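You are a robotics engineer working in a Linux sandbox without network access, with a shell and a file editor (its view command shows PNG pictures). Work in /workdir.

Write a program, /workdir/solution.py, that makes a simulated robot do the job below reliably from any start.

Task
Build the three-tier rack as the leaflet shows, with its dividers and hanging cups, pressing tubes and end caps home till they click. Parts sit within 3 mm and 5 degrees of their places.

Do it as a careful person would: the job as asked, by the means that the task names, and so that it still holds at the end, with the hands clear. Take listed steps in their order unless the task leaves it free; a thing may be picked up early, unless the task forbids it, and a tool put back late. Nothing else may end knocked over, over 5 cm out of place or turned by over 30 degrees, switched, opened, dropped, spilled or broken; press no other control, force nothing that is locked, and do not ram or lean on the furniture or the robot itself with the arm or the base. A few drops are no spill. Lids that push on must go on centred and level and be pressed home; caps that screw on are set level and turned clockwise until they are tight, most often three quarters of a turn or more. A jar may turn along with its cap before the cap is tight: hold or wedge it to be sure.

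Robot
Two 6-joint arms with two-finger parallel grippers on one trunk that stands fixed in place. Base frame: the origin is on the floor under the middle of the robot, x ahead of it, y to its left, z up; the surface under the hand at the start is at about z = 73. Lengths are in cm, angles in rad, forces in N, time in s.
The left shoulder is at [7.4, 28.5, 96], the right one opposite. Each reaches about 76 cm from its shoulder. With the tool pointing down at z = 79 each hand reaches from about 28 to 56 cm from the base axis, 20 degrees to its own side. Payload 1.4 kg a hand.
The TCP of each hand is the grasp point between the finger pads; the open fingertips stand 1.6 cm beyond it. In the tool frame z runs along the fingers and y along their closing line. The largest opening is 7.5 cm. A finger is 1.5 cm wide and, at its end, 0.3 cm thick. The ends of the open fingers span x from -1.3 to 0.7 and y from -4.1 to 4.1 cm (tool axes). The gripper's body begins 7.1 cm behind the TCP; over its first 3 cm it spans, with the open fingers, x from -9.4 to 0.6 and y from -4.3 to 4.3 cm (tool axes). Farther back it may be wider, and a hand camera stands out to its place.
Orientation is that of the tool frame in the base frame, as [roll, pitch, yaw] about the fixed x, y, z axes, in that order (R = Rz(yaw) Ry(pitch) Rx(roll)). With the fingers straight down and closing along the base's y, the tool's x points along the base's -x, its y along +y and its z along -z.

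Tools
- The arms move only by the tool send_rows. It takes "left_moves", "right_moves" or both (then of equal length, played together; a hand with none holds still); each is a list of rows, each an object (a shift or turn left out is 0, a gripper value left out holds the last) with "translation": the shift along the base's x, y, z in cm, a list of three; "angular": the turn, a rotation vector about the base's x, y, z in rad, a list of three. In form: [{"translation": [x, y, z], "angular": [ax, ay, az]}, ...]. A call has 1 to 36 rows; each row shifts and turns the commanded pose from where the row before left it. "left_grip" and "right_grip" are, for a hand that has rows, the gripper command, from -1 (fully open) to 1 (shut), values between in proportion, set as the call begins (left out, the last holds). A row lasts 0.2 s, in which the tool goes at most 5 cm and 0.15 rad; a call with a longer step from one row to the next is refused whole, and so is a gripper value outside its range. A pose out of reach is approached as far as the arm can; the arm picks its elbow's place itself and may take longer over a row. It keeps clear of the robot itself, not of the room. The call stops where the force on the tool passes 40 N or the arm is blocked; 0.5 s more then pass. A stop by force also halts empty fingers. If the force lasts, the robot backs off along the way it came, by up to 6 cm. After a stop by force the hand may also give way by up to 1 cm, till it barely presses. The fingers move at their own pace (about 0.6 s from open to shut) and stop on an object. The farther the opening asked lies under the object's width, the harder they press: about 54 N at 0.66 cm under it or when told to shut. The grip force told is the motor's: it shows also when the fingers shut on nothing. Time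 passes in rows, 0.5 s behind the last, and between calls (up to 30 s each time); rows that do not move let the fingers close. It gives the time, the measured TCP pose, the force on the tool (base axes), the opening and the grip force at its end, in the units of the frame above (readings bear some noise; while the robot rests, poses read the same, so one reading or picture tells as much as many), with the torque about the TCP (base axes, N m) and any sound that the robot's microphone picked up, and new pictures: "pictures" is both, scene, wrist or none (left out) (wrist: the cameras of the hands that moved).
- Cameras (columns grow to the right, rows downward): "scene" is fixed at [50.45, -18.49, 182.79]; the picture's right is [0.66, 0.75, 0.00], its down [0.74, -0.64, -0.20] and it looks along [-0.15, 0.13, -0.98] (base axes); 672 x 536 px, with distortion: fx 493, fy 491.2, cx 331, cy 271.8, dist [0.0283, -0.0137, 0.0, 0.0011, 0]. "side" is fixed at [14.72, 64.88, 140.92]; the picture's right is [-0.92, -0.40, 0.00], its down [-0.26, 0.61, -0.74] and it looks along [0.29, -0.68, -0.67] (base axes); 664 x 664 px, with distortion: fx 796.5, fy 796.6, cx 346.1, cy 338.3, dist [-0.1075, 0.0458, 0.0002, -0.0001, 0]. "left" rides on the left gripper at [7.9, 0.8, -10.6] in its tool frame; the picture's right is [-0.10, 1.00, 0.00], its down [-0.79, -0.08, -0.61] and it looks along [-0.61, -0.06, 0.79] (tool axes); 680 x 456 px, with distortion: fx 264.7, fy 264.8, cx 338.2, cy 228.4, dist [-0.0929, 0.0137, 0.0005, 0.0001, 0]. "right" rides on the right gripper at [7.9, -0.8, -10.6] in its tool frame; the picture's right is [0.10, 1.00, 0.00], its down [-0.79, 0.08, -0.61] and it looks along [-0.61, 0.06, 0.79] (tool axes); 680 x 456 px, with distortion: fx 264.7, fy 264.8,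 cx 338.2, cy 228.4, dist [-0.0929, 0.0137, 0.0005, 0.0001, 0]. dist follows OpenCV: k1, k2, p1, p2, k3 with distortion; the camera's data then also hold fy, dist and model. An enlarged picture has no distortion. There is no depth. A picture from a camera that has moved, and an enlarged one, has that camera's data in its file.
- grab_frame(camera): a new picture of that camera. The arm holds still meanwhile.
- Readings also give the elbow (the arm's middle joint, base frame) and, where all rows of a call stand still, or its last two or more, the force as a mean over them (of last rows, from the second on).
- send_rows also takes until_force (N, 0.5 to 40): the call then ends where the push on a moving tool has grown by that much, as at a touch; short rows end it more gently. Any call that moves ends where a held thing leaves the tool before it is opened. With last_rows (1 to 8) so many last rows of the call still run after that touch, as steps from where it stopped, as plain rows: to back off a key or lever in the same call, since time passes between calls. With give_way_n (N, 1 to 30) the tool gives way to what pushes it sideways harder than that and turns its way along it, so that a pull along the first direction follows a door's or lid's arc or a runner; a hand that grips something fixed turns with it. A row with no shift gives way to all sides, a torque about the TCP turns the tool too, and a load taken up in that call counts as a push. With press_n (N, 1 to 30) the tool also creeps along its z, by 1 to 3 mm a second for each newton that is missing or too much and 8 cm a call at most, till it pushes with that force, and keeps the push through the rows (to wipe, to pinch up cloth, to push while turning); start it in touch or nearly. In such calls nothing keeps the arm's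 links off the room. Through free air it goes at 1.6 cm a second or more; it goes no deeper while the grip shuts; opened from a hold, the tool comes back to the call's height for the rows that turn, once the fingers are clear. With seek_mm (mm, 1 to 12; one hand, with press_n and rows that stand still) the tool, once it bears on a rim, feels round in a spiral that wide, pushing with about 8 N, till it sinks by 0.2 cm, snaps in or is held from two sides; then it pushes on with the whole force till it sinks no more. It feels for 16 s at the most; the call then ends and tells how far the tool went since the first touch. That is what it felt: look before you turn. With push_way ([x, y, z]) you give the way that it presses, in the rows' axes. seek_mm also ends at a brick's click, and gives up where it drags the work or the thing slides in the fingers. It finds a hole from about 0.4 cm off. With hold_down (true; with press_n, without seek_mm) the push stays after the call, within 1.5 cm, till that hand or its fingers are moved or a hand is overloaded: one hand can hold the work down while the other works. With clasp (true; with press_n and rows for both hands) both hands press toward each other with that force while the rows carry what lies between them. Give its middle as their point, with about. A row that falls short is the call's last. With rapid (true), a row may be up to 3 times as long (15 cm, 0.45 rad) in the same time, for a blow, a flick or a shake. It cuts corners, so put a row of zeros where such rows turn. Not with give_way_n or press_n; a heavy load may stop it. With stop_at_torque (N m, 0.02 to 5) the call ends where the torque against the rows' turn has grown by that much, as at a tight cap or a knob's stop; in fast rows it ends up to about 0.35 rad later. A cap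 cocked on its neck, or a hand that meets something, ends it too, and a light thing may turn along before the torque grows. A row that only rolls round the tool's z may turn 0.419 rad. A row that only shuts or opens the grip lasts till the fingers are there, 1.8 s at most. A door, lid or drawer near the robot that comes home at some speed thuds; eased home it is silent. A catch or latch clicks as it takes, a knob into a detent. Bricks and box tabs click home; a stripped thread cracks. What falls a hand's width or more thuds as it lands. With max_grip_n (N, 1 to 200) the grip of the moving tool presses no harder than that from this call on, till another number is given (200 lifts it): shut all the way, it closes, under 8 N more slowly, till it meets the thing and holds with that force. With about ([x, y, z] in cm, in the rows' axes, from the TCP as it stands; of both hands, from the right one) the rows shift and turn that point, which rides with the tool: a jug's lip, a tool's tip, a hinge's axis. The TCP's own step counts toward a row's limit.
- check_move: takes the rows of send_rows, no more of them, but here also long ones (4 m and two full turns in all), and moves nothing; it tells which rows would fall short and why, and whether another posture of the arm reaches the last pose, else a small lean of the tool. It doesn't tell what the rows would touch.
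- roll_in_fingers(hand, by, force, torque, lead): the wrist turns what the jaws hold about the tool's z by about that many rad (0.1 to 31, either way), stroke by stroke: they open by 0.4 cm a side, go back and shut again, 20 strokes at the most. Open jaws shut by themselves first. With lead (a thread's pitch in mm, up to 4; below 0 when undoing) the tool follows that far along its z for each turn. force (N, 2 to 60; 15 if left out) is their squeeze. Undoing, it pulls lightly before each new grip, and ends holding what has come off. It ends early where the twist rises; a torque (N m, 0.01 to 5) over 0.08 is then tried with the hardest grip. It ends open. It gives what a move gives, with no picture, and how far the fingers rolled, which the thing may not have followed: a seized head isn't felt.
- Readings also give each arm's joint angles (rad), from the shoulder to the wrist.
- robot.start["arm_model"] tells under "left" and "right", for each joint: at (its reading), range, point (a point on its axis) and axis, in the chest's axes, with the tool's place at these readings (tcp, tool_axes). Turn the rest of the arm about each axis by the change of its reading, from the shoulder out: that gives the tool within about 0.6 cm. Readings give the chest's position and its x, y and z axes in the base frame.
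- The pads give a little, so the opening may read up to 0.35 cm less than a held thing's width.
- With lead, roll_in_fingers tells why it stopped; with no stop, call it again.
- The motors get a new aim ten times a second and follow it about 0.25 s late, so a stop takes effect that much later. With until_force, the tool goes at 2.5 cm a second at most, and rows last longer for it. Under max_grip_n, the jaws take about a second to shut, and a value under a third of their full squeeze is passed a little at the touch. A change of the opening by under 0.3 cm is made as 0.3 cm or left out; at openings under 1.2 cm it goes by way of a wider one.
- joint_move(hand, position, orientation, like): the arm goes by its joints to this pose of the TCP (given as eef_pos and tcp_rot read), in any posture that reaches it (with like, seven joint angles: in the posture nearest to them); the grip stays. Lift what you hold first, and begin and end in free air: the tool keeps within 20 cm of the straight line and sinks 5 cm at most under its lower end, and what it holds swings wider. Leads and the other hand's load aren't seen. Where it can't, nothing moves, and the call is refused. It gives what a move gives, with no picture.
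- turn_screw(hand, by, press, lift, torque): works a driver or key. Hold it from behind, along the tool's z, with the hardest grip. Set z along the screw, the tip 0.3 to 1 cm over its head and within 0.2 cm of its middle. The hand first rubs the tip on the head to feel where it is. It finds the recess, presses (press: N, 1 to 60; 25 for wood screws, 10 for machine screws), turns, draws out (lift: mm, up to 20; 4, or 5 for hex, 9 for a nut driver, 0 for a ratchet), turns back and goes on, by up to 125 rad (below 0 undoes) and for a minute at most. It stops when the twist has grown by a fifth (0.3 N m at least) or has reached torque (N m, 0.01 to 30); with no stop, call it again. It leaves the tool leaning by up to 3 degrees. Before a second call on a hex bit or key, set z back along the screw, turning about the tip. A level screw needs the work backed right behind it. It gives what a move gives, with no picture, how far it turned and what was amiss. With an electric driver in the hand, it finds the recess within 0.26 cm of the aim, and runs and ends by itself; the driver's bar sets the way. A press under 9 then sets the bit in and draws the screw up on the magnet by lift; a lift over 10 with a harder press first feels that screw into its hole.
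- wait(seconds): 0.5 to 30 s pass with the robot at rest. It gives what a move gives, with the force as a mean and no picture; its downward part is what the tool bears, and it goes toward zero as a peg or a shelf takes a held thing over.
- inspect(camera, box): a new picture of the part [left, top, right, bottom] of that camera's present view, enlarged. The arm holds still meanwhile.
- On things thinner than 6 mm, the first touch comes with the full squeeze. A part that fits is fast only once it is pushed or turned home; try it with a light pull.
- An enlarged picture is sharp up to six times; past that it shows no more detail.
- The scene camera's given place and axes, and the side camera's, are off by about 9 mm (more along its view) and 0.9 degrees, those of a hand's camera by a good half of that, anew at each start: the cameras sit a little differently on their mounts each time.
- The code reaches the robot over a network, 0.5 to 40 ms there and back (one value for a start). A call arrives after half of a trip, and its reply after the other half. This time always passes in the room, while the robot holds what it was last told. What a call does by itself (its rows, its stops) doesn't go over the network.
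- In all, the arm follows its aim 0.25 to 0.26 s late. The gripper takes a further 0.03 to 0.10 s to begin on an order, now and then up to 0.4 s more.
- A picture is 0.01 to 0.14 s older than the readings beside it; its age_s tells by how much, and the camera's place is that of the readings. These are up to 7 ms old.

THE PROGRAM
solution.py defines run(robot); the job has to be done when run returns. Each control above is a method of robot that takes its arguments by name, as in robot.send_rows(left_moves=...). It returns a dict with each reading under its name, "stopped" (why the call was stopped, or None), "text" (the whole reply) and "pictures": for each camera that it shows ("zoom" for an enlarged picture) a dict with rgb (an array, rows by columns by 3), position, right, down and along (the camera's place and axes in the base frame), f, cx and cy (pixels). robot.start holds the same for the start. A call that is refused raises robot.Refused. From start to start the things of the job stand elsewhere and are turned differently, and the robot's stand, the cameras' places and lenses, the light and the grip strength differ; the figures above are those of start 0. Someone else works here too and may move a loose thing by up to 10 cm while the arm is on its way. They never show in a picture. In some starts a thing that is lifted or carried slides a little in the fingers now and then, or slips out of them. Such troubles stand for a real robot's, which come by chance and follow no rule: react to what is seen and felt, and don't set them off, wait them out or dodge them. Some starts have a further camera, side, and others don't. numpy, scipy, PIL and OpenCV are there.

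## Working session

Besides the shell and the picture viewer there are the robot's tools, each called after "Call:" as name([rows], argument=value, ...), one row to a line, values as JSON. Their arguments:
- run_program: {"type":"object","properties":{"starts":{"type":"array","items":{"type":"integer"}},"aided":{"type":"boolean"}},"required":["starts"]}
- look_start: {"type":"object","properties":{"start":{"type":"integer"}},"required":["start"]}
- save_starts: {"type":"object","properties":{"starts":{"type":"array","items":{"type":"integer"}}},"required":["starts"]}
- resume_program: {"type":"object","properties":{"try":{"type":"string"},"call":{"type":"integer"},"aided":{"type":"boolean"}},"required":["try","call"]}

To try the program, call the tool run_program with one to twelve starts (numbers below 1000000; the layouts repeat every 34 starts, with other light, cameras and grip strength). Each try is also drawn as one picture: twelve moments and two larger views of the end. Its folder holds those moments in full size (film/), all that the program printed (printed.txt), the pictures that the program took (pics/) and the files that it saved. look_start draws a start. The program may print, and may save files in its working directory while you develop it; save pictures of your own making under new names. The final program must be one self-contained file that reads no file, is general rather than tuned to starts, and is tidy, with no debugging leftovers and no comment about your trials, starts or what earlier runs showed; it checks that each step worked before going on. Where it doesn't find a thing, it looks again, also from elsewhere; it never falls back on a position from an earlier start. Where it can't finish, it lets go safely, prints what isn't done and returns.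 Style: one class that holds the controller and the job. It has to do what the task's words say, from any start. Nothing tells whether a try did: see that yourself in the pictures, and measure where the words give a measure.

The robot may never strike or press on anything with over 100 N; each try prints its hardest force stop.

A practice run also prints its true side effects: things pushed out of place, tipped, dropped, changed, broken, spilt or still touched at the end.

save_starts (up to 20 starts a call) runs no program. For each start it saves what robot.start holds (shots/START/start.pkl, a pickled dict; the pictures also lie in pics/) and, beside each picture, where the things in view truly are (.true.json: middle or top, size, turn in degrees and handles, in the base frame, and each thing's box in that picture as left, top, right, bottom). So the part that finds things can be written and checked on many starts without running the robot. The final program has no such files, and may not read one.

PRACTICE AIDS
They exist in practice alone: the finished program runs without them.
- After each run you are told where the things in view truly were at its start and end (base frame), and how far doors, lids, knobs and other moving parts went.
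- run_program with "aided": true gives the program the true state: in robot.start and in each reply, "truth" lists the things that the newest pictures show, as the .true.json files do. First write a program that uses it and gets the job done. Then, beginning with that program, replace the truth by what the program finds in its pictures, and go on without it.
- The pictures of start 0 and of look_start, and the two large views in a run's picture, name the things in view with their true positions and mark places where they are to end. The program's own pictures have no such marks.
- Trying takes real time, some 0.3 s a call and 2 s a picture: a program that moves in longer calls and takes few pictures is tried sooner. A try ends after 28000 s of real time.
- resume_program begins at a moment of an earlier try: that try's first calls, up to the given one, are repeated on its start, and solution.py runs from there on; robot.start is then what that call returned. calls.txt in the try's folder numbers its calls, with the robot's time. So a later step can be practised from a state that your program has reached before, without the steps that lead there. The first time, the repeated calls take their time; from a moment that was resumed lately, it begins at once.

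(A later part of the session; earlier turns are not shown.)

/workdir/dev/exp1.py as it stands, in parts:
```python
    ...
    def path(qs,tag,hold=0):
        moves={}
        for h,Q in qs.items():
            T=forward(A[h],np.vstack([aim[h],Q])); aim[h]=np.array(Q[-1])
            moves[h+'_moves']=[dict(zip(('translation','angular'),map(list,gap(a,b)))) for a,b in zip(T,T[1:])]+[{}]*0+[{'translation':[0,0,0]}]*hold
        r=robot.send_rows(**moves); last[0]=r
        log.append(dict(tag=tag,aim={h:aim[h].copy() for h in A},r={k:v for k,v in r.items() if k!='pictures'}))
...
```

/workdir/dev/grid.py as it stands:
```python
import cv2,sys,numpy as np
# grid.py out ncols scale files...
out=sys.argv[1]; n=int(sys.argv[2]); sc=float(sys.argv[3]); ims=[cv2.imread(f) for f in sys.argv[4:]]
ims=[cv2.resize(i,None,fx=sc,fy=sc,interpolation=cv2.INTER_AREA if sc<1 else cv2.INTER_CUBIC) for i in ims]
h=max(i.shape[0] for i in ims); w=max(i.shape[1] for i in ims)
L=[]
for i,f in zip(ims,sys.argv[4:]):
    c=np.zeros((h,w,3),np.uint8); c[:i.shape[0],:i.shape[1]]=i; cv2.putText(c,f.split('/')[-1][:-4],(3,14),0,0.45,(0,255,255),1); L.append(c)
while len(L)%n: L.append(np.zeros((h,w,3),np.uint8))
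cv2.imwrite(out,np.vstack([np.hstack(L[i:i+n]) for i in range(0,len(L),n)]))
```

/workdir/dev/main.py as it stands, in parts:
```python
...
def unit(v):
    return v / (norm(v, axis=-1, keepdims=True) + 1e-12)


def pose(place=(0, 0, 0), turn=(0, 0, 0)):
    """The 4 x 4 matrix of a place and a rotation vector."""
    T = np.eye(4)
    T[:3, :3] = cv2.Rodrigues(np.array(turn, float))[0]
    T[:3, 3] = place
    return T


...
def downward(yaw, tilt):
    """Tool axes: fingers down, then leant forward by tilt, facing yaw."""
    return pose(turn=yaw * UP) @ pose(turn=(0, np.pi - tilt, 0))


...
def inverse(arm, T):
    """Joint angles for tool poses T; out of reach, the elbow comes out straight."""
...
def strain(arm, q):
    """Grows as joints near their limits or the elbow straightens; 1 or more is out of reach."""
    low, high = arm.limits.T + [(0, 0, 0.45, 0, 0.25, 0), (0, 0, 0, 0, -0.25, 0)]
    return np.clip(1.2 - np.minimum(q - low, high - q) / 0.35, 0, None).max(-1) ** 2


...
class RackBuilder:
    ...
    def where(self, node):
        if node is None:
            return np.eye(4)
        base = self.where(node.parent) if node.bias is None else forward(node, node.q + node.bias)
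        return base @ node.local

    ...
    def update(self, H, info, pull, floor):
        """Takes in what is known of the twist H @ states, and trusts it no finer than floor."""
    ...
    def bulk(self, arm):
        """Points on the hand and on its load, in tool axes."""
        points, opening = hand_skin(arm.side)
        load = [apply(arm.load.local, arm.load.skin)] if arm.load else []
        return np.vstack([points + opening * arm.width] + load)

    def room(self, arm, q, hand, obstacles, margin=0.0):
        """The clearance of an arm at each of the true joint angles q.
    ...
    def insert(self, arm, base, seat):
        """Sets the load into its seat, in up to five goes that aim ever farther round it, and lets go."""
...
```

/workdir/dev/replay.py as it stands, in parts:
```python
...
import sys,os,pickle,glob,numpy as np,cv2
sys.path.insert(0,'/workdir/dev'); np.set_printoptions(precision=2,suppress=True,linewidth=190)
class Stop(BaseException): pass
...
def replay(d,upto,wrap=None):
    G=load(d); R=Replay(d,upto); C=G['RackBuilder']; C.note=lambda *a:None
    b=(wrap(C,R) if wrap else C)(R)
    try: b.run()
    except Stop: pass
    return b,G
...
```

```bash
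cd /workdir && ls runs/021_start24/ runs/021_start24/film; grep -h "seated cup" runs/021_start*/log.txt | cut -c1-100; grep -n -A26 "INSERT cup" runs/021_start24/log.txt | cut -c1-150 | head -64
```

```text
runs/021_start24/:
calls.txt
film
film.png
log.txt
ov
pics
printed.txt
replies.pkl
solution.py
survey.pkl

runs/021_start24/film:
00_0s.png
01_30s.png
02_87s.png
03_122s.png
04_176s.png
05_251s.png
06_394s.png
07_551s.png
08_680s.png
09_800s.png
10_985s.png
11_1128s.png
 732  1013 seated cup True [-0.025  0.031  0.019] [-0.009  0.001  0.001]
 779  1101 seated cup True [0.073 0.027 0.029] [-0.011 -0.004 -0.   ]
 713   991 seated cup True [0.156 0.01  0.025] [ 0.016 -0.001  0.001]
 746  1045 seated cup True [ 0.046 -0.016  0.012] [ 0.006 -0.002  0.001]
 716  1010 seated cup True [-0.098 -0.043  0.009] [ 0.006 -0.002 -0.001]
 753  1064 seated cup True [-0.012 -0.046  0.052] [ 0.007  0.001 -0.001]
 779  1074 seated cup True [-0.217 -0.034 -0.006] [-0.017  0.003 -0.   ]
 784  1084 seated cup True [-0.242 -0.03   0.006] [-0.018  0.004  0.   ]
 788  1088 seated cup True [-0.219 -0.032  0.014] [-0.018  0.003 -0.   ]
 819  1133 seated cup True [-0.055  0.034 -0.008] [-0.007  0.     0.   ]
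 843  1165 seated cup True [-0.081  0.019  0.012] [-0.012 -0.001  0.001]
 655   885 seated cup True [0.156 0.016 0.039] [-0.008  0.002  0.001]
 682   921 seated cup True [ 0.028 -0.     0.026] [-0.012 -0.001  0.001]
 767  1072 seated cup True [0.204 0.013 0.012] [-0.014 -0.001  0.001]
 771  1076 seated cup True [0.179 0.039 0.007] [-0.015 -0.002  0.001]
 797  1109 seated cup True [ 0.158  0.011 -0.003] [-0.011 -0.002 -0.   ]
 753  1011 seated cup True [-0.108 -0.04   0.007] [0.007 0.001 0.001]
 785  1064 seated cup True [0.101 0.006 0.025] [ 0.012 -0.001  0.001]
 677   927 seated cup True [ 0.048 -0.001  0.007] [ 0.015 -0.001  0.   ]
 710   978 seated cup True [ 0.057 -0.027 -0.003] [ 0.005 -0.003  0.   ]
 765   999 seated cup True [ 0.102 -0.009  0.013] [0.017 0.    0.001]
 797  1052 seated cup True [-0.137 -0.011  0.008] [ 0.009  0.003 -0.   ]
 699   959 seated cup True [0.13  0.023 0.024] [-0.008  0.     0.002]
 732  1003 seated cup True [-0.087 -0.038 -0.003] [-0.015 -0.003 -0.001]
 727  1027 seated cup True [ 0.105 -0.038  0.01 ] [ 0.003 -0.002  0.001]
 753  1058 seated cup True [ 0.133 -0.026 -0.006] [0.011 0.    0.   ]
 711  1010 seated cup True [0.109 0.051 0.014] [-0.004  0.002  0.   ]
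 740  1047 seated cup True [0.023 0.041 0.008] [-0.007  0.007  0.   ]
1118: 739  1025 INSERT cup left [ 25.09    1.855 101.248] z [-0.008 -0.497 -0.868] strain 0.0
1119- 744  1041   grip right 7.5 -> 7.5 0.1
1120- 748  1056    fit left pink tray n 251 q 0.73 s 0.6 blur 5.4 [-0.016 -0.017 -0.006  0.003 -0.001 -0.002]
1121- 748  1056    fitW left pink tray n 249 q 0.73 s 0.4 blur 20.6 [-0.017 -0.015 -0.003  0.003 -0.001 -0.002]
1122- 748  1056    fit left cup n 359 q 0.60 s 0.5 blur 2.3 [ 0.047  0.014 -0.017  0.001 -0.002 -0.001]
1123- 748  1056    fitW left cup n 359 q 0.60 s 0.6 blur 9.8 [ 0.052  0.022 -0.021  0.002 -0.001 -0.002]
1124- 749  1056    fit right pink tray n 315 q 0.85 s 0.7 blur 5.6 [-0.022 -0.125 -0.011 -0.    -0.001 -0.004]
1125- 749  1056    fit right cup n 201 q 0.59 s 1.4 blur 3.5 [-0.107  0.109  0.129 -0.003  0.004  0.001]
1126- 749  1056    fitW right cup n 201 q 0.58 s 0.8 blur 16.9 [-0.103  0.126  0.149 -0.004 -0.003  0.001]
1127- 750  1058   glide left miss [-0.08  -0.031 -0.472] F [ 1. -1. -0.] dq [ -4. -13.  -1.  -3.  -4.  -4.]
1128- 751  1058    fit left pink tray n 251 q 0.73 s 1.2 blur 2.6 [ 0.05  -0.054  0.034  0.    -0.     0.002]
1129- 751  1058    fitW left pink tray n 250 q 0.71 s 0.5 blur 22.0 [ 0.05  -0.044  0.044  0.002 -0.001  0.006]
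1130- 751  1058    fit left cup n 359 q 0.60 s 0.5 blur 1.1 [ 0.057  0.007 -0.035 -0.001 -0.001 -0.   ]
1131- 751  1058    fitW left cup n 359 q 0.60 s 0.3 blur 9.6 [ 0.06   0.007 -0.036 -0.001 -0.002 -0.001]
1132- 752  1058    fit right pink tray n 310 q 0.84 s 0.3 blur 2.1 [ 0.012 -0.04   0.007 -0.    -0.    -0.001]
1133- 752  1058    fit right cup n 200 q 0.68 s 1.2 blur 2.2 [-0.108  0.14   0.064  0.     0.005  0.002]
1134- 752  1058    fitW right cup n 199 q 0.63 s 0.9 blur 17.6 [-0.099  0.105  0.228 -0.005  0.009 -0.   ]
1135- 753  1059   glide left miss [-0.034  0.112  0.008] F [-1.  0. -1.] dq [ -3. -13.   1. -10.  -4.  -5.]
1136- 754  1059    fit left pink tray n 235 q 0.71 s 0.5 blur 2.1 [ 0.023 -0.006  0.022 -0.    -0.     0.001]
1137- 754  1059    fitW left pink tray n 237 q 0.69 s 1.5 blur 21.2 [-0.1   -0.021 -0.028 -0.008 -0.001  0.01 ]
1138- 754  1059    fit left cup n 360 q 0.62 s 0.5 blur 1.0 [ 0.047  0.002 -0.03   0.    -0.001 -0.001]
1139- 754  1059    fitW left cup n 357 q 0.66 s 0.4 blur 9.6 [-0.071 -0.006 -0.005  0.001  0.026 -0.001]
1140- 755  1059    fit right pink tray n 311 q 0.84 s 0.2 blur 2.0 [ 0.006 -0.003  0.003 -0.    -0.    -0.   ]
1141- 755  1059    fit right cup n 201 q 0.69 s 1.0 blur 2.0 [-0.109  0.132  0.054  0.     0.004  0.002]
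1142- 755  1059    fitW right cup n 200 q 0.58 s 0.6 blur 17.2 [-0.097  0.103  0.222 -0.001  0.007  0.   ]
1143- 756  1060   glide left miss [ 0.123 -0.243  0.106] F [-1.  0. -1.] dq [  0. -12.   1.  -4.   0.  -2.]
1144- 757  1061   glide left miss [ 0.093 -0.2    0.106] F [ 1. -2.  0.] dq [ -3. -15.   5.  -3.  -2.  -6.]
--
1182: 780  1089 INSERT cup left [ 25.165   9.921 101.411] z [-0.011 -0.496 -0.868] strain 0.0
1183- 782  1097   grip right 7.5 -> 7.5 0.1
1184- 783  1097    fit left pink tray n 409 q 0.73 s 0.8 blur 6.2 [ 0.117 -0.003  0.028  0.001  0.001  0.006]
1185- 783  1097    fitW left pink tray n 410 q 0.73 s 0.3 blur 26.8 [ 0.117 -0.003  0.029  0.001  0.001  0.006]
1186- 783  1097    fit left cup n 361 q 0.65 s 0.2 blur 2.3 [-0.032 -0.001  0.016 -0.001  0.001  0.   ]
1187- 783  1097    fitW left cup n 361 q 0.65 s 0.1 blur 9.8 [-0.029  0.001  0.013 -0.001  0.001  0.001]
1188- 784  1097    fit right pink tray n 229 q 0.77 s 1.0 blur 2.4 [-0.08   0.15  -0.021 -0.    -0.001 -0.002]
1189- 784  1097    fitW right pink tray n 230 q 0.78 s 0.7 blur 14.0 [-0.082  0.163 -0.028 -0.002 -0.003 -0.002]
1190- 784  1097    fit right cup n 221 q 0.65 s 1.3 blur 2.5 [-0.186 -0.034  0.109 -0.002  0.001 -0.002]
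1191- 784  1097    fitW right cup n 223 q 0.66 s 0.8 blur 12.2 [-0.185  0.169  0.16  -0.001 -0.018 -0.   ]
1192- 785  1099   glide left miss [-0.154 -0.07  -0.433] F [ 0. -0.  1.] dq [-7. -7. -8.  3. -4. -7.]
1193- 786  1099    fit left pink tray n 406 q 0.71 s 0.7 blur 2.8 [ 0.055  0.016  0.032 -0.001  0.001  0.001]
1194- 786  1099    fitW left pink tray n 406 q 0.69 s 0.4 blur 25.4 [ 0.08   0.045  0.047 -0.001  0.001  0.001]
1195- 786  1099    fit left cup n 362 q 0.63 s 0.5 blur 1.1 [ 0.072  0.004 -0.041 -0.     0.    -0.   ]
1196- 786  1099    fitW left cup n 362 q 0.63 s 0.5 blur 9.7 [-0.026 -0.008 -0.035 -0.002  0.032  0.002]
1197- 787  1099    fit right pink tray n 217 q 0.80 s 1.1 blur 2.0 [-0.003 -0.107  0.006 -0.    -0.    -0.002]
1198- 787  1099    fit right cup n 206 q 0.80 s 1.4 blur 1.7 [ 0.212 -0.18  -0.054  0.002  0.006  0.003]
1199- 787  1099    fitW right cup n 223 q 0.65 s 1.5 blur 12.4 [ 0.351 -0.329 -0.129  0.     0.034 -0.001]
1200- 788  1101   glide left miss [-0.113 -0.001 -0.003] F [ 0. -0. -0.] dq [ -9.  -2. -14.   7.  -3. -14.]
1201- 789  1101    fit left pink tray n 410 q 0.71 s 0.6 blur 2.3 [0.071 0.036 0.028 0.    0.    0.   ]
1202- 789  1101    fitW left pink tray n 405 q 0.69 s 0.2 blur 25.5 [ 0.062  0.028  0.021 -0.001  0.     0.   ]
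1203- 789  1101    fit left cup n 362 q 0.58 s 0.6 blur 1.1 [ 0.083  0.01  -0.047 -0.001 -0.001  0.001]
1204- 789  1101    fitW left cup n 362 q 0.58 s 0.5 blur 9.7 [ 0.089  0.011 -0.051 -0.001 -0.001  0.001]
1205- 790  1101    fit right pink tray n 222 q 0.77 s 0.7 blur 2.0 [ 0.035 -0.096  0.011  0.     0.    -0.001]
1206- 790  1101    fitW right pink tray n 219 q 0.76 s 0.5 blur 13.4 [-0.003  0.086 -0.011 -0.001 -0.002 -0.   ]
1207- 790  1101    fit right cup n 206 q 0.81 s 1.4 blur 1.5 [ 0.187 -0.185 -0.053  0.003  0.004  0.004]
1208- 791  1103   glide left miss [-0.136 -0.028 -0.062] F [-1.  0. -0.] dq [-11.  -4. -13.   2.   1. -12.]
```

```bash
cd /workdir && sed -n 1143,1172p runs/021_start24/log.txt | cut -c1-150; ls runs/021_start24/ov | tail -22 | tr '\n' ' '; python3 dev/grid.py /tmp/g.png 3 0.7 runs/021_start24/ov/0754.jpg runs/021_start24/ov/0755.jpg runs/021_start24/ov/0766.jpg runs/021_start24/ov/0767.jpg runs/021_start24/ov/0770.jpg runs/021_start24/ov/0771.jpg
```

```text
 756  1060   glide left miss [ 0.123 -0.243  0.106] F [-1.  0. -1.] dq [  0. -12.   1.  -4.   0.  -2.]
 757  1061   glide left miss [ 0.093 -0.2    0.106] F [ 1. -2.  0.] dq [ -3. -15.   5.  -3.  -2.  -6.]
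 758  1062   glide left miss [ 0.079 -0.046  0.167] F [ 1. -1.  0.] dq [ -5. -13.   4.  -1.  -3.  -5.]
 759  1064   glide left miss [-0.14   0.168  0.12 ] F [-1. -0.  0.] dq [-3. -6. -4. -5.  3. -6.]
 760  1066   glide left miss [-0.159  0.219  0.076] F [ 0. -0.  0.] dq [-2. -7. -4. -9.  4. -5.]
 761  1067   glide left miss [-0.007  0.184  0.018] F [ 1. -1.  1.] dq [  2. -10.  -4.  -5.   7.   0.]
 762  1068   glide left miss [-0.013  0.13   0.025] F [ 1. -0. -0.] dq [ 3. -6. -8. -4.  6.  1.]
 763  1069   glide left miss [-0.024 -0.003  0.104] F [ 0. -0.  1.] dq [ 2. -3. -8. -2.  6.  0.]
 764  1070   grip left 2.25 -> 2.21 0.1
 765  1072   glide left miss [ 0.048  0.066 -0.506] F [-1. -1. -2.] dq [  1.  -2. -16.   9.  -3.  -3.]
 766  1072    fit left pink tray n 295 q 0.72 s 0.6 blur 4.4 [ 0.083 -0.008  0.01   0.001 -0.001  0.002]
 766  1072    fitW left pink tray n 294 q 0.71 s 0.6 blur 22.5 [ 0.02  -0.021 -0.037 -0.003  0.001  0.007]
 766  1072    fit left cup n 393 q 0.79 s 1.9 blur 2.5 [ 0.025 -0.029 -0.145  0.01  -0.     0.001]
 766  1072    fitW left cup n 397 q 0.78 s 0.8 blur 12.5 [ 0.089  0.111 -0.218  0.042  0.003  0.007]
 767  1072    fit right pink tray n 246 q 0.83 s 0.8 blur 2.1 [-0.034 -0.041 -0.01  -0.001 -0.    -0.001]
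 767  1072    fit right cup n 219 q 0.90 s 1.7 blur 2.2 [-0.114  0.054  0.047  0.01   0.001 -0.001]
 767  1072    fitW right cup n 220 q 0.90 s 0.6 blur 17.6 [-0.091  0.021  0.036  0.018  0.003 -0.029]
 767  1072 seated cup True [0.204 0.013 0.012] [-0.014 -0.001  0.001]
 770  1076    fit left pink tray n 207 q 0.77 s 1.6 blur 4.7 [-0.044 -0.17   0.127 -0.004  0.002  0.005]
 770  1076    fitW left pink tray n 204 q 0.73 s 1.4 blur 15.0 [-0.244 -0.324  0.148 -0.007 -0.002  0.065]
 770  1076    fit left cup n 294 q 0.80 s 2.4 blur 1.1 [ 0.218  0.041 -0.038 -0.     0.004  0.   ]
 770  1076    fitW left cup n 294 q 0.80 s 0.8 blur 10.8 [ 0.108 -0.099 -0.037 -0.014  0.029 -0.031]
 771  1076    fit right pink tray n 245 q 0.79 s 0.3 blur 2.1 [-0.002 -0.023 -0.002 -0.    -0.    -0.   ]
 771  1076    fitW right pink tray n 246 q 0.78 s 0.7 blur 14.3 [-0.041  0.165 -0.023 -0.002 -0.003  0.002]
 771  1076    fit right cup n 219 q 0.89 s 1.2 blur 1.5 [-0.056  0.055  0.022  0.005 -0.001 -0.001]
 771  1076    fitW right cup n 220 q 0.90 s 0.4 blur 17.5 [-0.039  0.032  0.015  0.012 -0.    -0.021]
 771  1076 seated cup True [0.179 0.039 0.007] [-0.015 -0.002  0.001]
 771  1076 PICK cup left [50.25  11.342 77.642] z [-0.034 -0.499 -0.866] strain 0.0 cost 2.102 w 0.25 to [26.72   9.181 97.166 -0.008  0.006 -1.575]
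 771  1076   grip left 2.25 -> 2.21 0.0
 774  1084    fit left cup n 409 q 0.75 s 1.6 blur 9.4 [ 0.086  0.025 -0.272  0.003 -0.003 -0.011]
0739.jpg 0748.jpg 0749.jpg 0751.jpg 0752.jpg 0754.jpg 0755.jpg 0766.jpg 0767.jpg 0770.jpg 0771.jpg 0774.jpg 0776.jpg 0780.jpg 0783.jpg 0784.jpg 0786.jpg 0787.jpg 0789.jpg 0790.jpg 0796.jpg 0797.jpg 
```

View /tmp/g.png

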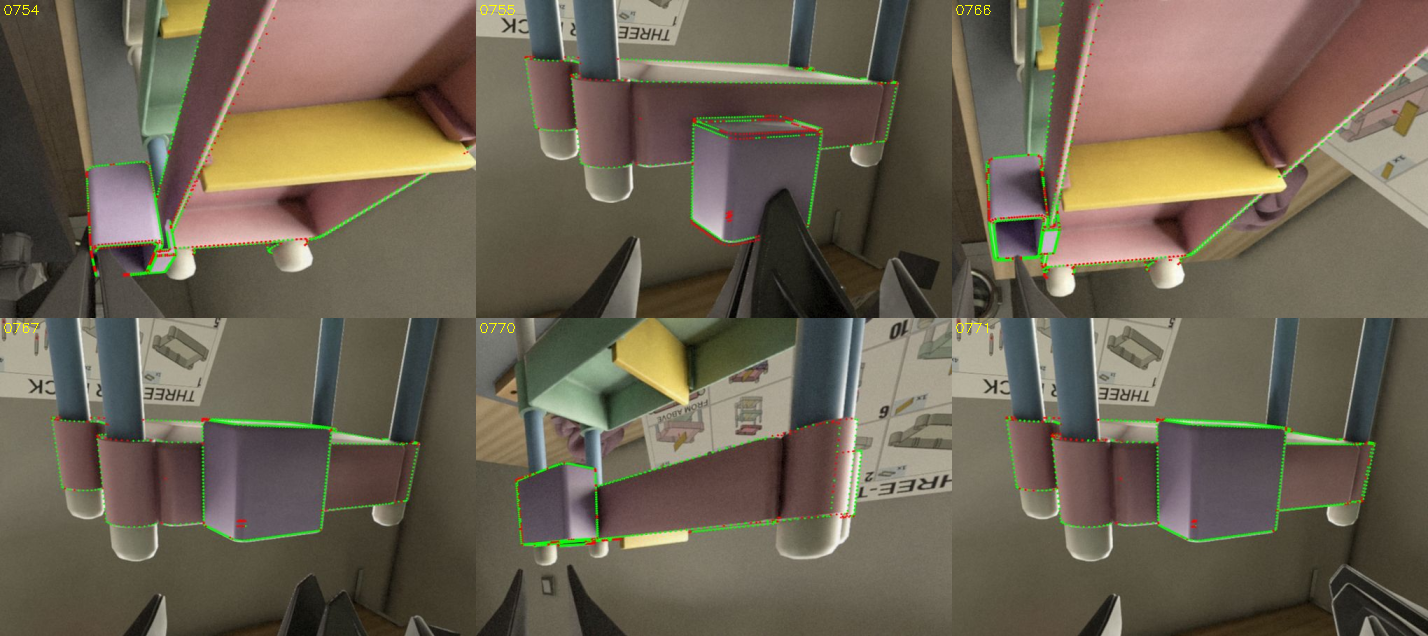

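```bash
cd /workdir && grep -h TROUBLE runs/021_start30/log.txt; grep -B14 -A3 "does not show" runs/021_start30/log.txt | cut -c1-140; echo; grep -B12 -A2 "not where it was put" runs/021_start24/log.txt | cut -c1-140;  echo; grep -B9 -A2 "do not get to the cap" runs/021_start24/log.txt | cut -c1-140; echo; grep -B5 -A5 "cap is not where" runs/021_start25/log.txt | cut -c1-140
```

```text
  63    79 TROUBLE the fingers do not get to the cup
  70    86 TROUBLE the fingers do not get to the cup
  77    93 TROUBLE the fingers do not get to the cup
  81    98 TROUBLE the right arm was stopped (it fell short)
 291   364 TROUBLE the white tube does not show in the fingers
 663   866 TROUBLE the cap does not show in the fingers
 283   349   glide left miss [ 0.079 -0.016  0.037] F [ 0. -1.  0.] dq [ -3.  -7.  28. -20.  -4.  -7.]
 284   350   grip left 0 -> 1.47 49.6
 285   352   glide left miss [ 0.098 -0.079 -0.417] F [ 0. -1. -0.] dq [ -2. -20.  19. -10.   0.   0.]
 286   352    fit left white tube n 213 q 0.78 s 1.9 blur 6.5 [ 0.68  -0.115 -0.212 -0.01  -0.037  0.   ]
 286   352    fitW left white tube n 218 q 0.84 s 0.3 blur 13.2 [ 0.077 -0.007 -0.115 -0.001  0.004  0.   ]
 286   352 INSERT white tube left [29.552  7.498 85.269] z [ 0.009 -0.14  -0.99 ] strain 0.0
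 290   364   grip right 7.5 -> 7.5 0.1
 291   364    fit left cream tray n 438 q 0.75 s 1.0 blur 3.4 [ 0.064 -0.154  0.087 -0.001 -0.002  0.004]
 291   364    fitW left cream tray n 438 q 0.75 s 0.5 blur 14.7 [ 0.067 -0.151  0.086 -0.    -0.003  0.005]
 291   364    fit left white tube n 30 q 0.10 s 0.0 blur 1.1 [-0.003  0.003  0.002  0.     0.     0.   ]
 291   364    fit left white tube n 149 q 0.60 s 0.6 blur 1.2 [-0.132 -0.028  0.099 -0.001 -0.001 -0.001]
 291   364    fit left white tube n 228 q 0.84 s 1.0 blur 2.4 [-0.039 -0.022  0.107 -0.004  0.    -0.001]
 291   364    fit left white tube n 217 q 0.53 s 1.7 blur 3.2 [-0.531  0.043  0.527  0.001  0.014  0.   ]
 291   364    fitW left white tube n 219 q 0.45 s 1.7 blur 9.1 [-1.483  0.053  0.516  0.005  0.103  0.001]
 291   364 TROUBLE the white tube does not show in the fingers
 291   364 PICK white tube left [29.759  7.524 89.073] z [ 0.013 -0.134 -0.991] strain 0.0 cost 0.04 w 1.47 to [29.439  7.321 77.006 -0.003 
 291   364 INSERT white tube left [29.466  7.487 85.28 ] z [ 0.009 -0.141 -0.99 ] strain 0.0
 293   365   grip right 7.5 -> 7.5 0.0
--
 659   864    fit right cap n 92 q 0.57 s 0.8 blur 1.3 [-0.017  0.008  0.027  0.001 -0.006 -0.   ]
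 659   864    fitW right cap n 73 q 0.42 s 1.6 blur 9.7 [-0.407 -0.013 -0.637 -0.    -0.026 -0.   ]
 660   864    fit left pink tray n 388 q 0.71 s 0.5 blur 1.3 [ 0.032  0.015 -0.007  0.001 -0.001  0.001]
 660   864    fitW left pink tray n 389 q 0.69 s 0.5 blur 10.9 [ 0.055  0.029 -0.013  0.001 -0.002  0.007]
 660   864    fit left cap n 76 q 0.08 s 0.2 blur 1.5 [ 0.019  0.049 -0.005  0.     0.     0.   ]
 660   864    fitW left cap n 82 q 0.60 s 1.1 blur 5.5 [ 0.599  0.044 -0.092 -0.    -0.068  0.   ]
 661   866   glide right miss [-0.027  0.02   0.066] F [0. 1. 1.] dq [ 9. -7. 10. -8.  5. 10.]
 662   866    fit right pink tray n 449 q 0.82 s 0.5 blur 3.2 [ 0.013 -0.03  -0.013  0.     0.    -0.   ]
 662   866    fit right cap n 94 q 0.54 s 0.4 blur 1.0 [ 0.101  0.004 -0.018  0.    -0.008  0.   ]
 662   866    fitW right cap n 72 q 0.35 s 1.9 blur 9.3 [-0.405  0.002 -0.873 -0.001  0.016  0.   ]
 663   866    fit left pink tray n 388 q 0.71 s 0.4 blur 1.3 [ 0.014  0.007 -0.008  0.    -0.001  0.001]
 663   866    fitW left pink tray n 389 q 0.69 s 0.4 blur 10.9 [ 0.034  0.018 -0.013  0.001 -0.002  0.006]
 663   866    fit left cap n 74 q 0.07 s 0.4 blur 1.5 [-0.088 -0.03   0.024 -0.     0.003 -0.   ]
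 663   866    fitW left cap n 82 q 0.49 s 1.1 blur 5.5 [ 0.599  0.117 -0.082 -0.    -0.067  0.   ]
 663   866 TROUBLE the cap does not show in the fingers
 664   867   glide right miss [ 0.07  -0.223  0.013] F [-1. -1. -0.] dq [  6.   8. -10.  11.  -0.   5.]
 664   867 PICK cap right [ 37.586 -10.91  109.253] z [ 0.707 -0.004 -0.707] strain 0.0 cost 0.171 w 1.94 to [ 37.696 -10.716 101.634  -0.  
 664   867 INSERT cap right [ 37.491 -10.774 103.429] z [ 0.678  0.181 -0.713] strain 0.0

  66    92   grip left 0 -> 4.92 49.2
  67    94   glide left miss [-0.08  -0.075 -0.139] F [-3.  1. -0.] dq [-4. -6.  0.  2. -0. -3.]
  68    94    fit left cup n 361 q 0.73 s 0.6 blur 8.4 [-0.011  0.122 -0.071  0.015  0.003  0.   ]
  68    94    fitW left cup n 361 q 0.73 s 0.4 blur 18.4 [-0.016  0.123 -0.072  0.015  0.004  0.   ]
  71    95    fit left cup n 360 q 0.66 s 0.8 blur 3.7 [-0.    -0.083  0.045 -0.015 -0.001  0.001]
  71    95    fitW left cup n 374 q 0.75 s 0.8 blur 16.8 [ 0.03  -0.188  0.116 -0.034 -0.005  0.001]
  72    96   glide left miss [ 0.232  0.047 -0.002] F [ 0.  0. -0.] dq [ 3. -3.  8. -2. -1.  3.]
  73    98   glide left miss [0.028 0.077 0.187] F [0. 1. 1.] dq [ 5.  8.  3. -2. -2.  3.]
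  74    99   grip left 7.0 -> 7.02 0.1
  75   101   glide left miss [-0.214 -0.113 -0.244] F [ 0. -1.  0.] dq [-3. -8. -4.  3.  4. -3.]
  76   101    fit left cup n 387 q 0.53 s 0.5 blur 17.1 [-0.138  0.14   0.048  0.001  0.001  0.003]
  76   101    fitW left cup n 387 q 0.52 s 0.3 blur 34.8 [-0.138  0.141  0.048  0.001  0.     0.003]
  76   101 TROUBLE the cup is not where it was put
  82   114    fit scene cup n 435 q 0.84 s 0.5 blur 12.6 [ 0.005 -0.097 -0.486 -0.    -0.002 -0.011]
  82   114    fit scene cup n 438 q 0.30 s 1.1 blur 12.5 [-0.136  0.136 -0.037 -0.001 -0.001  0.091]

 100   137    fitW right cup n 390 q 0.81 s 0.7 blur 25.4 [-0.246 -0.036 -0.071 -0.003 -0.005  0.004]
 100   137 PICK cap right [48.34  -8.825 75.532] z [ 0.031 -0.171 -0.985] strain 0.0 cost 3.101 w 2.1 to [45.585 -3.078 74.547  1.003  1.327
 101   139   grip right 4.1 -> 4.11 0.1
 104   144    fit right cap n 131 q 0.76 s 1.8 blur 8.0 [-0.102 -0.216 -0.313 -0.015  0.    -0.001]
 104   144    fitW right cap n 130 q 0.75 s 0.5 blur 28.7 [-0.102 -0.218 -0.313 -0.02  -0.001 -0.   ]
 105   146   glide right miss [0.022 0.283 0.368] F [ 2.  1. -0.] dq [-5.  2. 12. -9. -2. -9.]
 106   146    fit right cap n 125 q 0.76 s 0.6 blur 4.7 [-0.136 -0.072 -0.032 -0.002  0.001  0.   ]
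 106   146    fitW right cap n 125 q 0.76 s 0.3 blur 27.5 [-0.137 -0.072 -0.032 -0.003  0.001 -0.   ]
 107   148   glide right miss [0.205 0.155 1.291] F [0. 0. 6.] dq [ -7.  21.  22. -30. -15. -12.]
 107   148 TROUBLE the fingers do not get to the cap
 107   148   grip right 4.1 -> 4.09 0.0
 108   150   glide right miss [ 0.054 -0.214 -0.402] F [ 0. -1. -0.] dq [  3. -18.  17. -13.  -0.   9.]

 642   840   glide right miss [-0.006 -0.171 -0.188] F [-0. -1. -1.] dq [ 2.  3. -9.  0.  1. -4.]
 642   840 PICK cap right [ 52.278 -20.514  75.249] z [ 0.  0. -1.] strain 0.122 cost 4.262 w 2.1 to [ 38.061  -9.653 101.498   0.009   0.01
 642   840   grip right 4.1 -> 4.14 0.2
 645   848    fit right cap n 132 q 0.00 s 0.1 blur 7.0 [ 0.004 -0.018 -0.002 -0.     0.    -0.   ]
 645   848    fitW right cap n 129 q 0.16 s 6.4 blur 28.1 [-0.751 -4.416  2.214 -0.122 -0.    -0.001]
 645   848 TROUBLE the cap is not where it was
 651   861    fit scene holder n 228 q 0.32 s 1.4 blur 2.2 [ 0.012  0.105  0.306  0.    -0.     0.   ]
 651   861    fitW scene holder n 228 q 0.78 s 0.5 blur 27.2 [-0.118  0.122  0.321  0.002  0.002 -0.007]
 652   861    fit scene cap n 46 q 0.00 s 0.0 blur 2.2 [-0.001 -0.001 -0.001  0.    -0.    -0.   ]
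 652   861    fit scene cap n 46 q 0.13 s 0.1 blur 2.2 [-0.005 -0.003 -0.012  0.    -0.     0.   ]
 652   861    fit scene cap n 46 q 0.07 s 0.1 blur 2.3 [ 0.001 -0.02  -0.093  0.     0.    -0.   ]
```

```bash
cd /workdir && python3 dev/grid.py /tmp/g.png 3 0.7 runs/021_start30/ov/0286.jpg runs/021_start30/ov/0291.jpg runs/021_start30/ov/0660.jpg runs/021_start30/ov/0662.jpg runs/021_start24/ov/0076.jpg runs/021_start24/ov/0106.jpg runs/021_start25/ov/0645.jpg runs/021_start25/ov/0651.jpg runs/021_start30/ov/0663.jpg; sed -n '/ 286   352 INSERT/,/ 300 /p' runs/021_start30/log.txt | cut -c1-130 | head -30
```

```text
 286   352 INSERT white tube left [29.552  7.498 85.269] z [ 0.009 -0.14  -0.99 ] strain 0.0
 290   364   grip right 7.5 -> 7.5 0.1
 291   364    fit left cream tray n 438 q 0.75 s 1.0 blur 3.4 [ 0.064 -0.154  0.087 -0.001 -0.002  0.004]
 291   364    fitW left cream tray n 438 q 0.75 s 0.5 blur 14.7 [ 0.067 -0.151  0.086 -0.    -0.003  0.005]
 291   364    fit left white tube n 30 q 0.10 s 0.0 blur 1.1 [-0.003  0.003  0.002  0.     0.     0.   ]
 291   364    fit left white tube n 149 q 0.60 s 0.6 blur 1.2 [-0.132 -0.028  0.099 -0.001 -0.001 -0.001]
 291   364    fit left white tube n 228 q 0.84 s 1.0 blur 2.4 [-0.039 -0.022  0.107 -0.004  0.    -0.001]
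 291   364    fit left white tube n 217 q 0.53 s 1.7 blur 3.2 [-0.531  0.043  0.527  0.001  0.014  0.   ]
 291   364    fitW left white tube n 219 q 0.45 s 1.7 blur 9.1 [-1.483  0.053  0.516  0.005  0.103  0.001]
 291   364 TROUBLE the white tube does not show in the fingers
 291   364 PICK white tube left [29.759  7.524 89.073] z [ 0.013 -0.134 -0.991] strain 0.0 cost 0.04 w 1.47 to [29.439  7.321 77.0
 291   364 INSERT white tube left [29.466  7.487 85.28 ] z [ 0.009 -0.141 -0.99 ] strain 0.0
 293   365   grip right 7.5 -> 7.5 0.0
 294   365    fit left cream tray n 451 q 0.76 s 0.4 blur 2.0 [ 0.021  0.029  0.004  0.    -0.001  0.001]
 294   365    fitW left cream tray n 450 q 0.76 s 0.3 blur 14.4 [ 0.026  0.031  0.007  0.    -0.002  0.001]
 294   365    fit left white tube n 30 q 0.10 s 0.1 blur 1.1 [-0.047  0.029  0.032  0.     0.     0.   ]
 294   365    fit left white tube n 149 q 0.60 s 0.4 blur 1.0 [-0.168 -0.015  0.108 -0.001 -0.    -0.001]
 294   365    fit left white tube n 229 q 0.89 s 0.6 blur 2.2 [-0.017 -0.012  0.052 -0.001  0.    -0.001]
 294   365    fit left white tube n 214 q 0.57 s 1.3 blur 3.6 [-0.151  0.019 -0.23   0.001  0.025  0.   ]
 294   365    fitW left white tube n 218 q 0.44 s 1.6 blur 9.2 [-1.486  0.05   0.456  0.005  0.114  0.001]
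 295   367   glide left miss [ 0.237  0.009 -0.009] F [-0. -1.  0.] dq [ 4. -5.  6.  1. -2. -1.]
 296   367    fit left cream tray n 457 q 0.74 s 1.8 blur 1.5 [-0.16   0.072  0.044  0.001 -0.     0.003]
 296   367    fitW left cream tray n 469 q 0.72 s 0.4 blur 14.3 [-0.144  0.103  0.006  0.    -0.002  0.006]
 296   367    fit left white tube n 32 q 0.25 s 0.5 blur 1.1 [-0.248  0.156  0.15   0.     0.     0.001]
 296   367    fit left white tube n 157 q 0.54 s 1.1 blur 0.9 [-0.668  0.041  0.362 -0.001  0.     0.001]
 296   367    fit left white tube n 228 q 0.86 s 1.3 blur 2.4 [-0.066 -0.007  0.059 -0.001 -0.001  0.   ]
 296   367    fit left white tube n 217 q 0.57 s 1.7 blur 2.7 [-0.438  0.043  0.624  0.001 -0.002  0.   ]
 296   367    fitW left white tube n 216 q 0.53 s 1.4 blur 8.4 [-0.98   0.03   0.676 -0.     0.04   0.001]
 297   368   glide left miss [-0.101  0.146  0.004] F [-1.  1. -0.] dq [ 3. -5.  6. -1. -5. -3.]
 298   369   glide left miss [-0.035  0.083  0.045] F [ 0.  1. -0.] dq [ 3. -1.  3.  0. -5. -3.]
```

View /tmp/g.png

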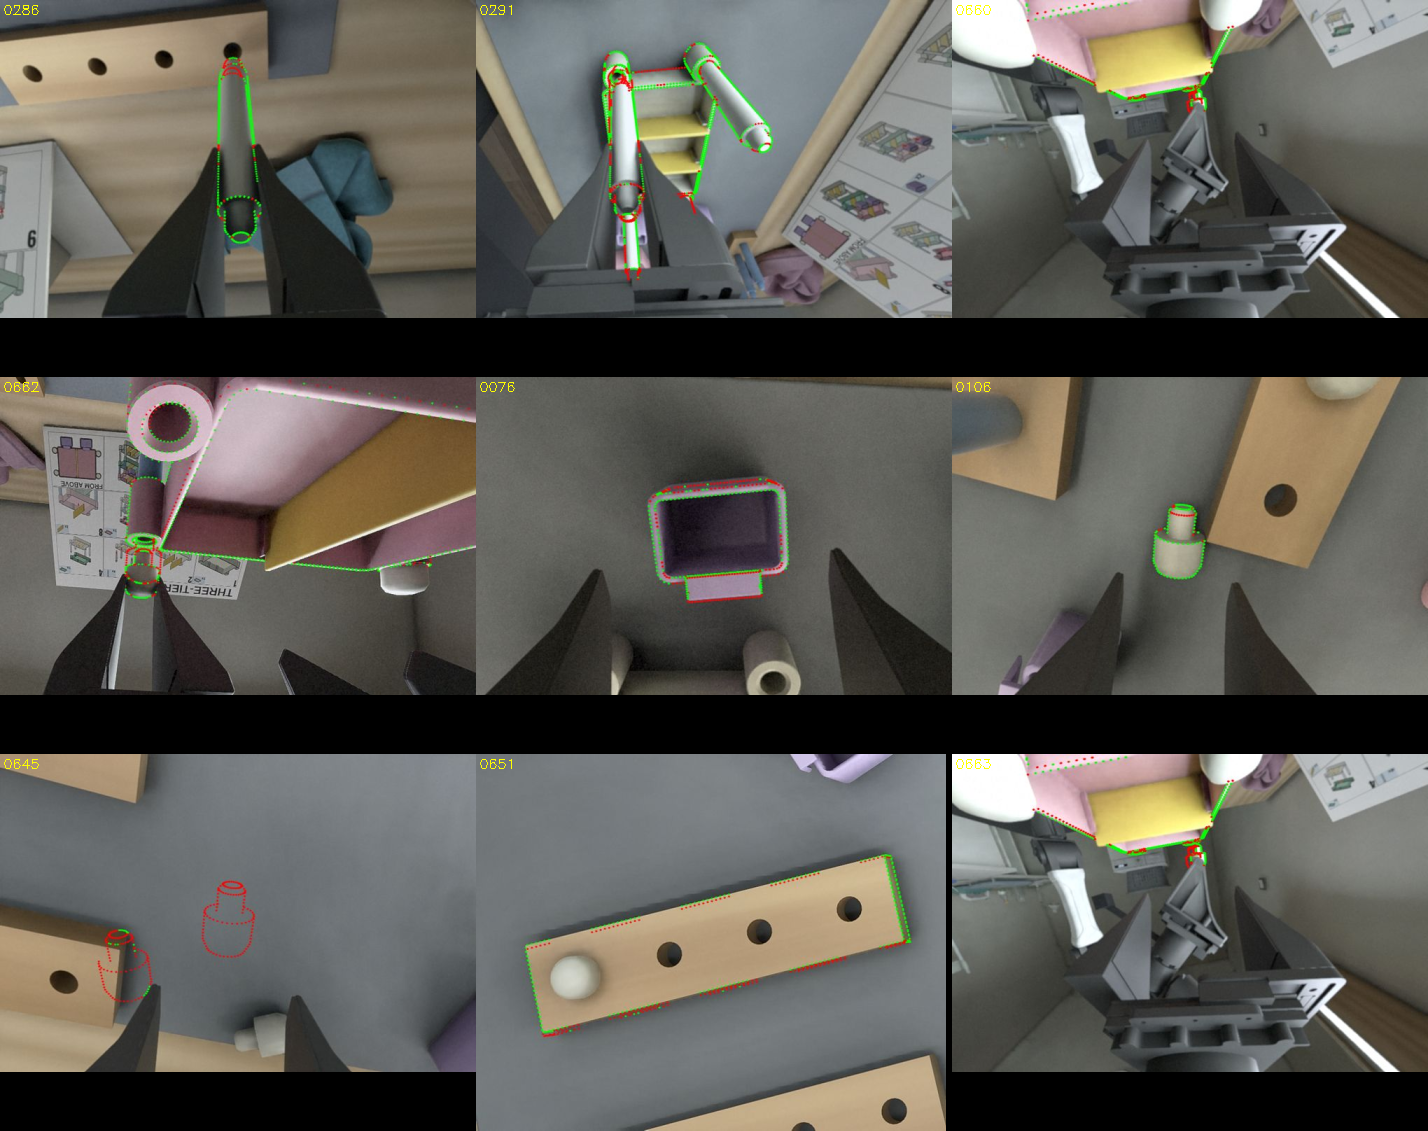

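```bash
cd /workdir && cat > dev/u11.py <<'E'
import sys; sys.path.insert(0,'/workdir/dev')
from replay import *
def wrap(C,R):
    class W(C):
        def watch(s,arm,points,busy=()):
            st=s.rng.bit_generator.state
            G=sys.modules.get('x') or s.watch.__func__.__globals__; g=C.watch.__globals__; globals().update({k:v for k,v in g.items() if not k.startswith('__')})
            middle,count=points.mean(0),1200
            bearing = np.arctan2(*(middle - arm.points[0])[1::-1])
            tools = np.array([downward(yaw, tilt) @ pose(turn=(lean, 0, 0)) for yaw, tilt, lean in s.rng.uniform((bearing - 1.5, -0.3, -0.3), (bearing + 1.5, 1.5, 0.3), (count, 3))])
            sight = s.rng.uniform(20, 32, (count, 1)) * (tools[:, :3, :3] @ unit(np.array([-0.35, 0, 1])))
            tools[:, :3, 3] = middle - sight - tools[:, :3, :3] @ arm.mount[:3, 3]
            tools = np.r_[[s.where(arm)], tools]
            q, obstacles = inverse(arm, tools), s.obstacles(arm) + list(busy)
            good = np.flatnonzero(strain(arm, q) < 0.7)
            ok=s.room(arm, q[good], s.bulk(arm), obstacles) > 2.9
            s.rng.bit_generator.state=st
            n=R.n; r=super().watch(arm,points,busy)
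            print(n,arm.name,middle,'reach',len(good),'free',ok.sum(),'of first 150',ok[:150].sum(),'moved',R.n-n,r); return r
    return W
replay(sys.argv[1],int(sys.argv[2]),wrap)
E
timeout 550 python3 dev/u11.py runs/021_start30 670
```

```text
22 left [29.26 24.43 74.7 ] reach 709 free 414 of first 150 84 moved 2 True
25 left [45.78 -6.76 74.65] reach 572 free 322 of first 150 79 moved 2 True
30 right [ 28.58 -39.    74.66] reach 696 free 440 of first 150 100 moved 2 True
33 right [45.4  -6.36 74.64] reach 714 free 525 of first 150 104 moved 2 True
133 right [33.75  0.87 79.16] reach 703 free 36 of first 150 8 moved 2 True
167 right [33.58 -4.35 79.17] reach 735 free 34 of first 150 10 moved 3 True
200 right [ 37.69 -10.66  79.16] reach 709 free 47 of first 150 8 moved 2 True
231 right [ 29.7  -10.62  79.13] reach 757 free 16 of first 150 4 moved 0 True
255 right [37.75  7.18 79.1 ] reach 631 free 16 of first 150 4 moved 2 True
290 right [29.56  7.29 79.09] reach 658 free 1 of first 150 1 moved 0 True
293 right [29.47  7.28 79.1 ] reach 664 free 1 of first 150 1 moved 0 True
319 right [33.37 -2.44 89.23] reach 534 free 96 of first 150 32 moved 2 True
353 right [33.48 -1.72 92.76] reach 445 free 54 of first 150 18 moved 2 True
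391 left [37.7   7.49 92.63] reach 423 free 118 of first 150 40 moved 2 True
423 left [29.6   7.43 92.65] reach 389 free 26 of first 150 10 moved 2 True
450 left [ 37.68 -10.53  92.62] reach 433 free 23 of first 150 10 moved 2 True
482 left [ 29.53 -10.55  92.68] reach 429 free 49 of first 150 15 moved 3 True
516 left [ 33.73  -2.01 100.23] reach 317 free 59 of first 150 32 moved 2 True
554 right [ 33.54  -1.72 103.8 ] reach 277 free 35 of first 150 23 moved 3 True
590 left [ 37.75   7.35 103.48] reach 248 free 140 of first 150 86 moved 2 True
620 left [ 29.83   7.28 103.56] reach 202 free 46 of first 150 38 moved 2 True
653 left [ 37.87 -10.69 103.5 ] reach 254 free 52 of first 150 40 moved 2 True
666 left [ 37.74 -10.69 103.5 ] reach 265 free 83 of first 150 47 moved 2 True
```

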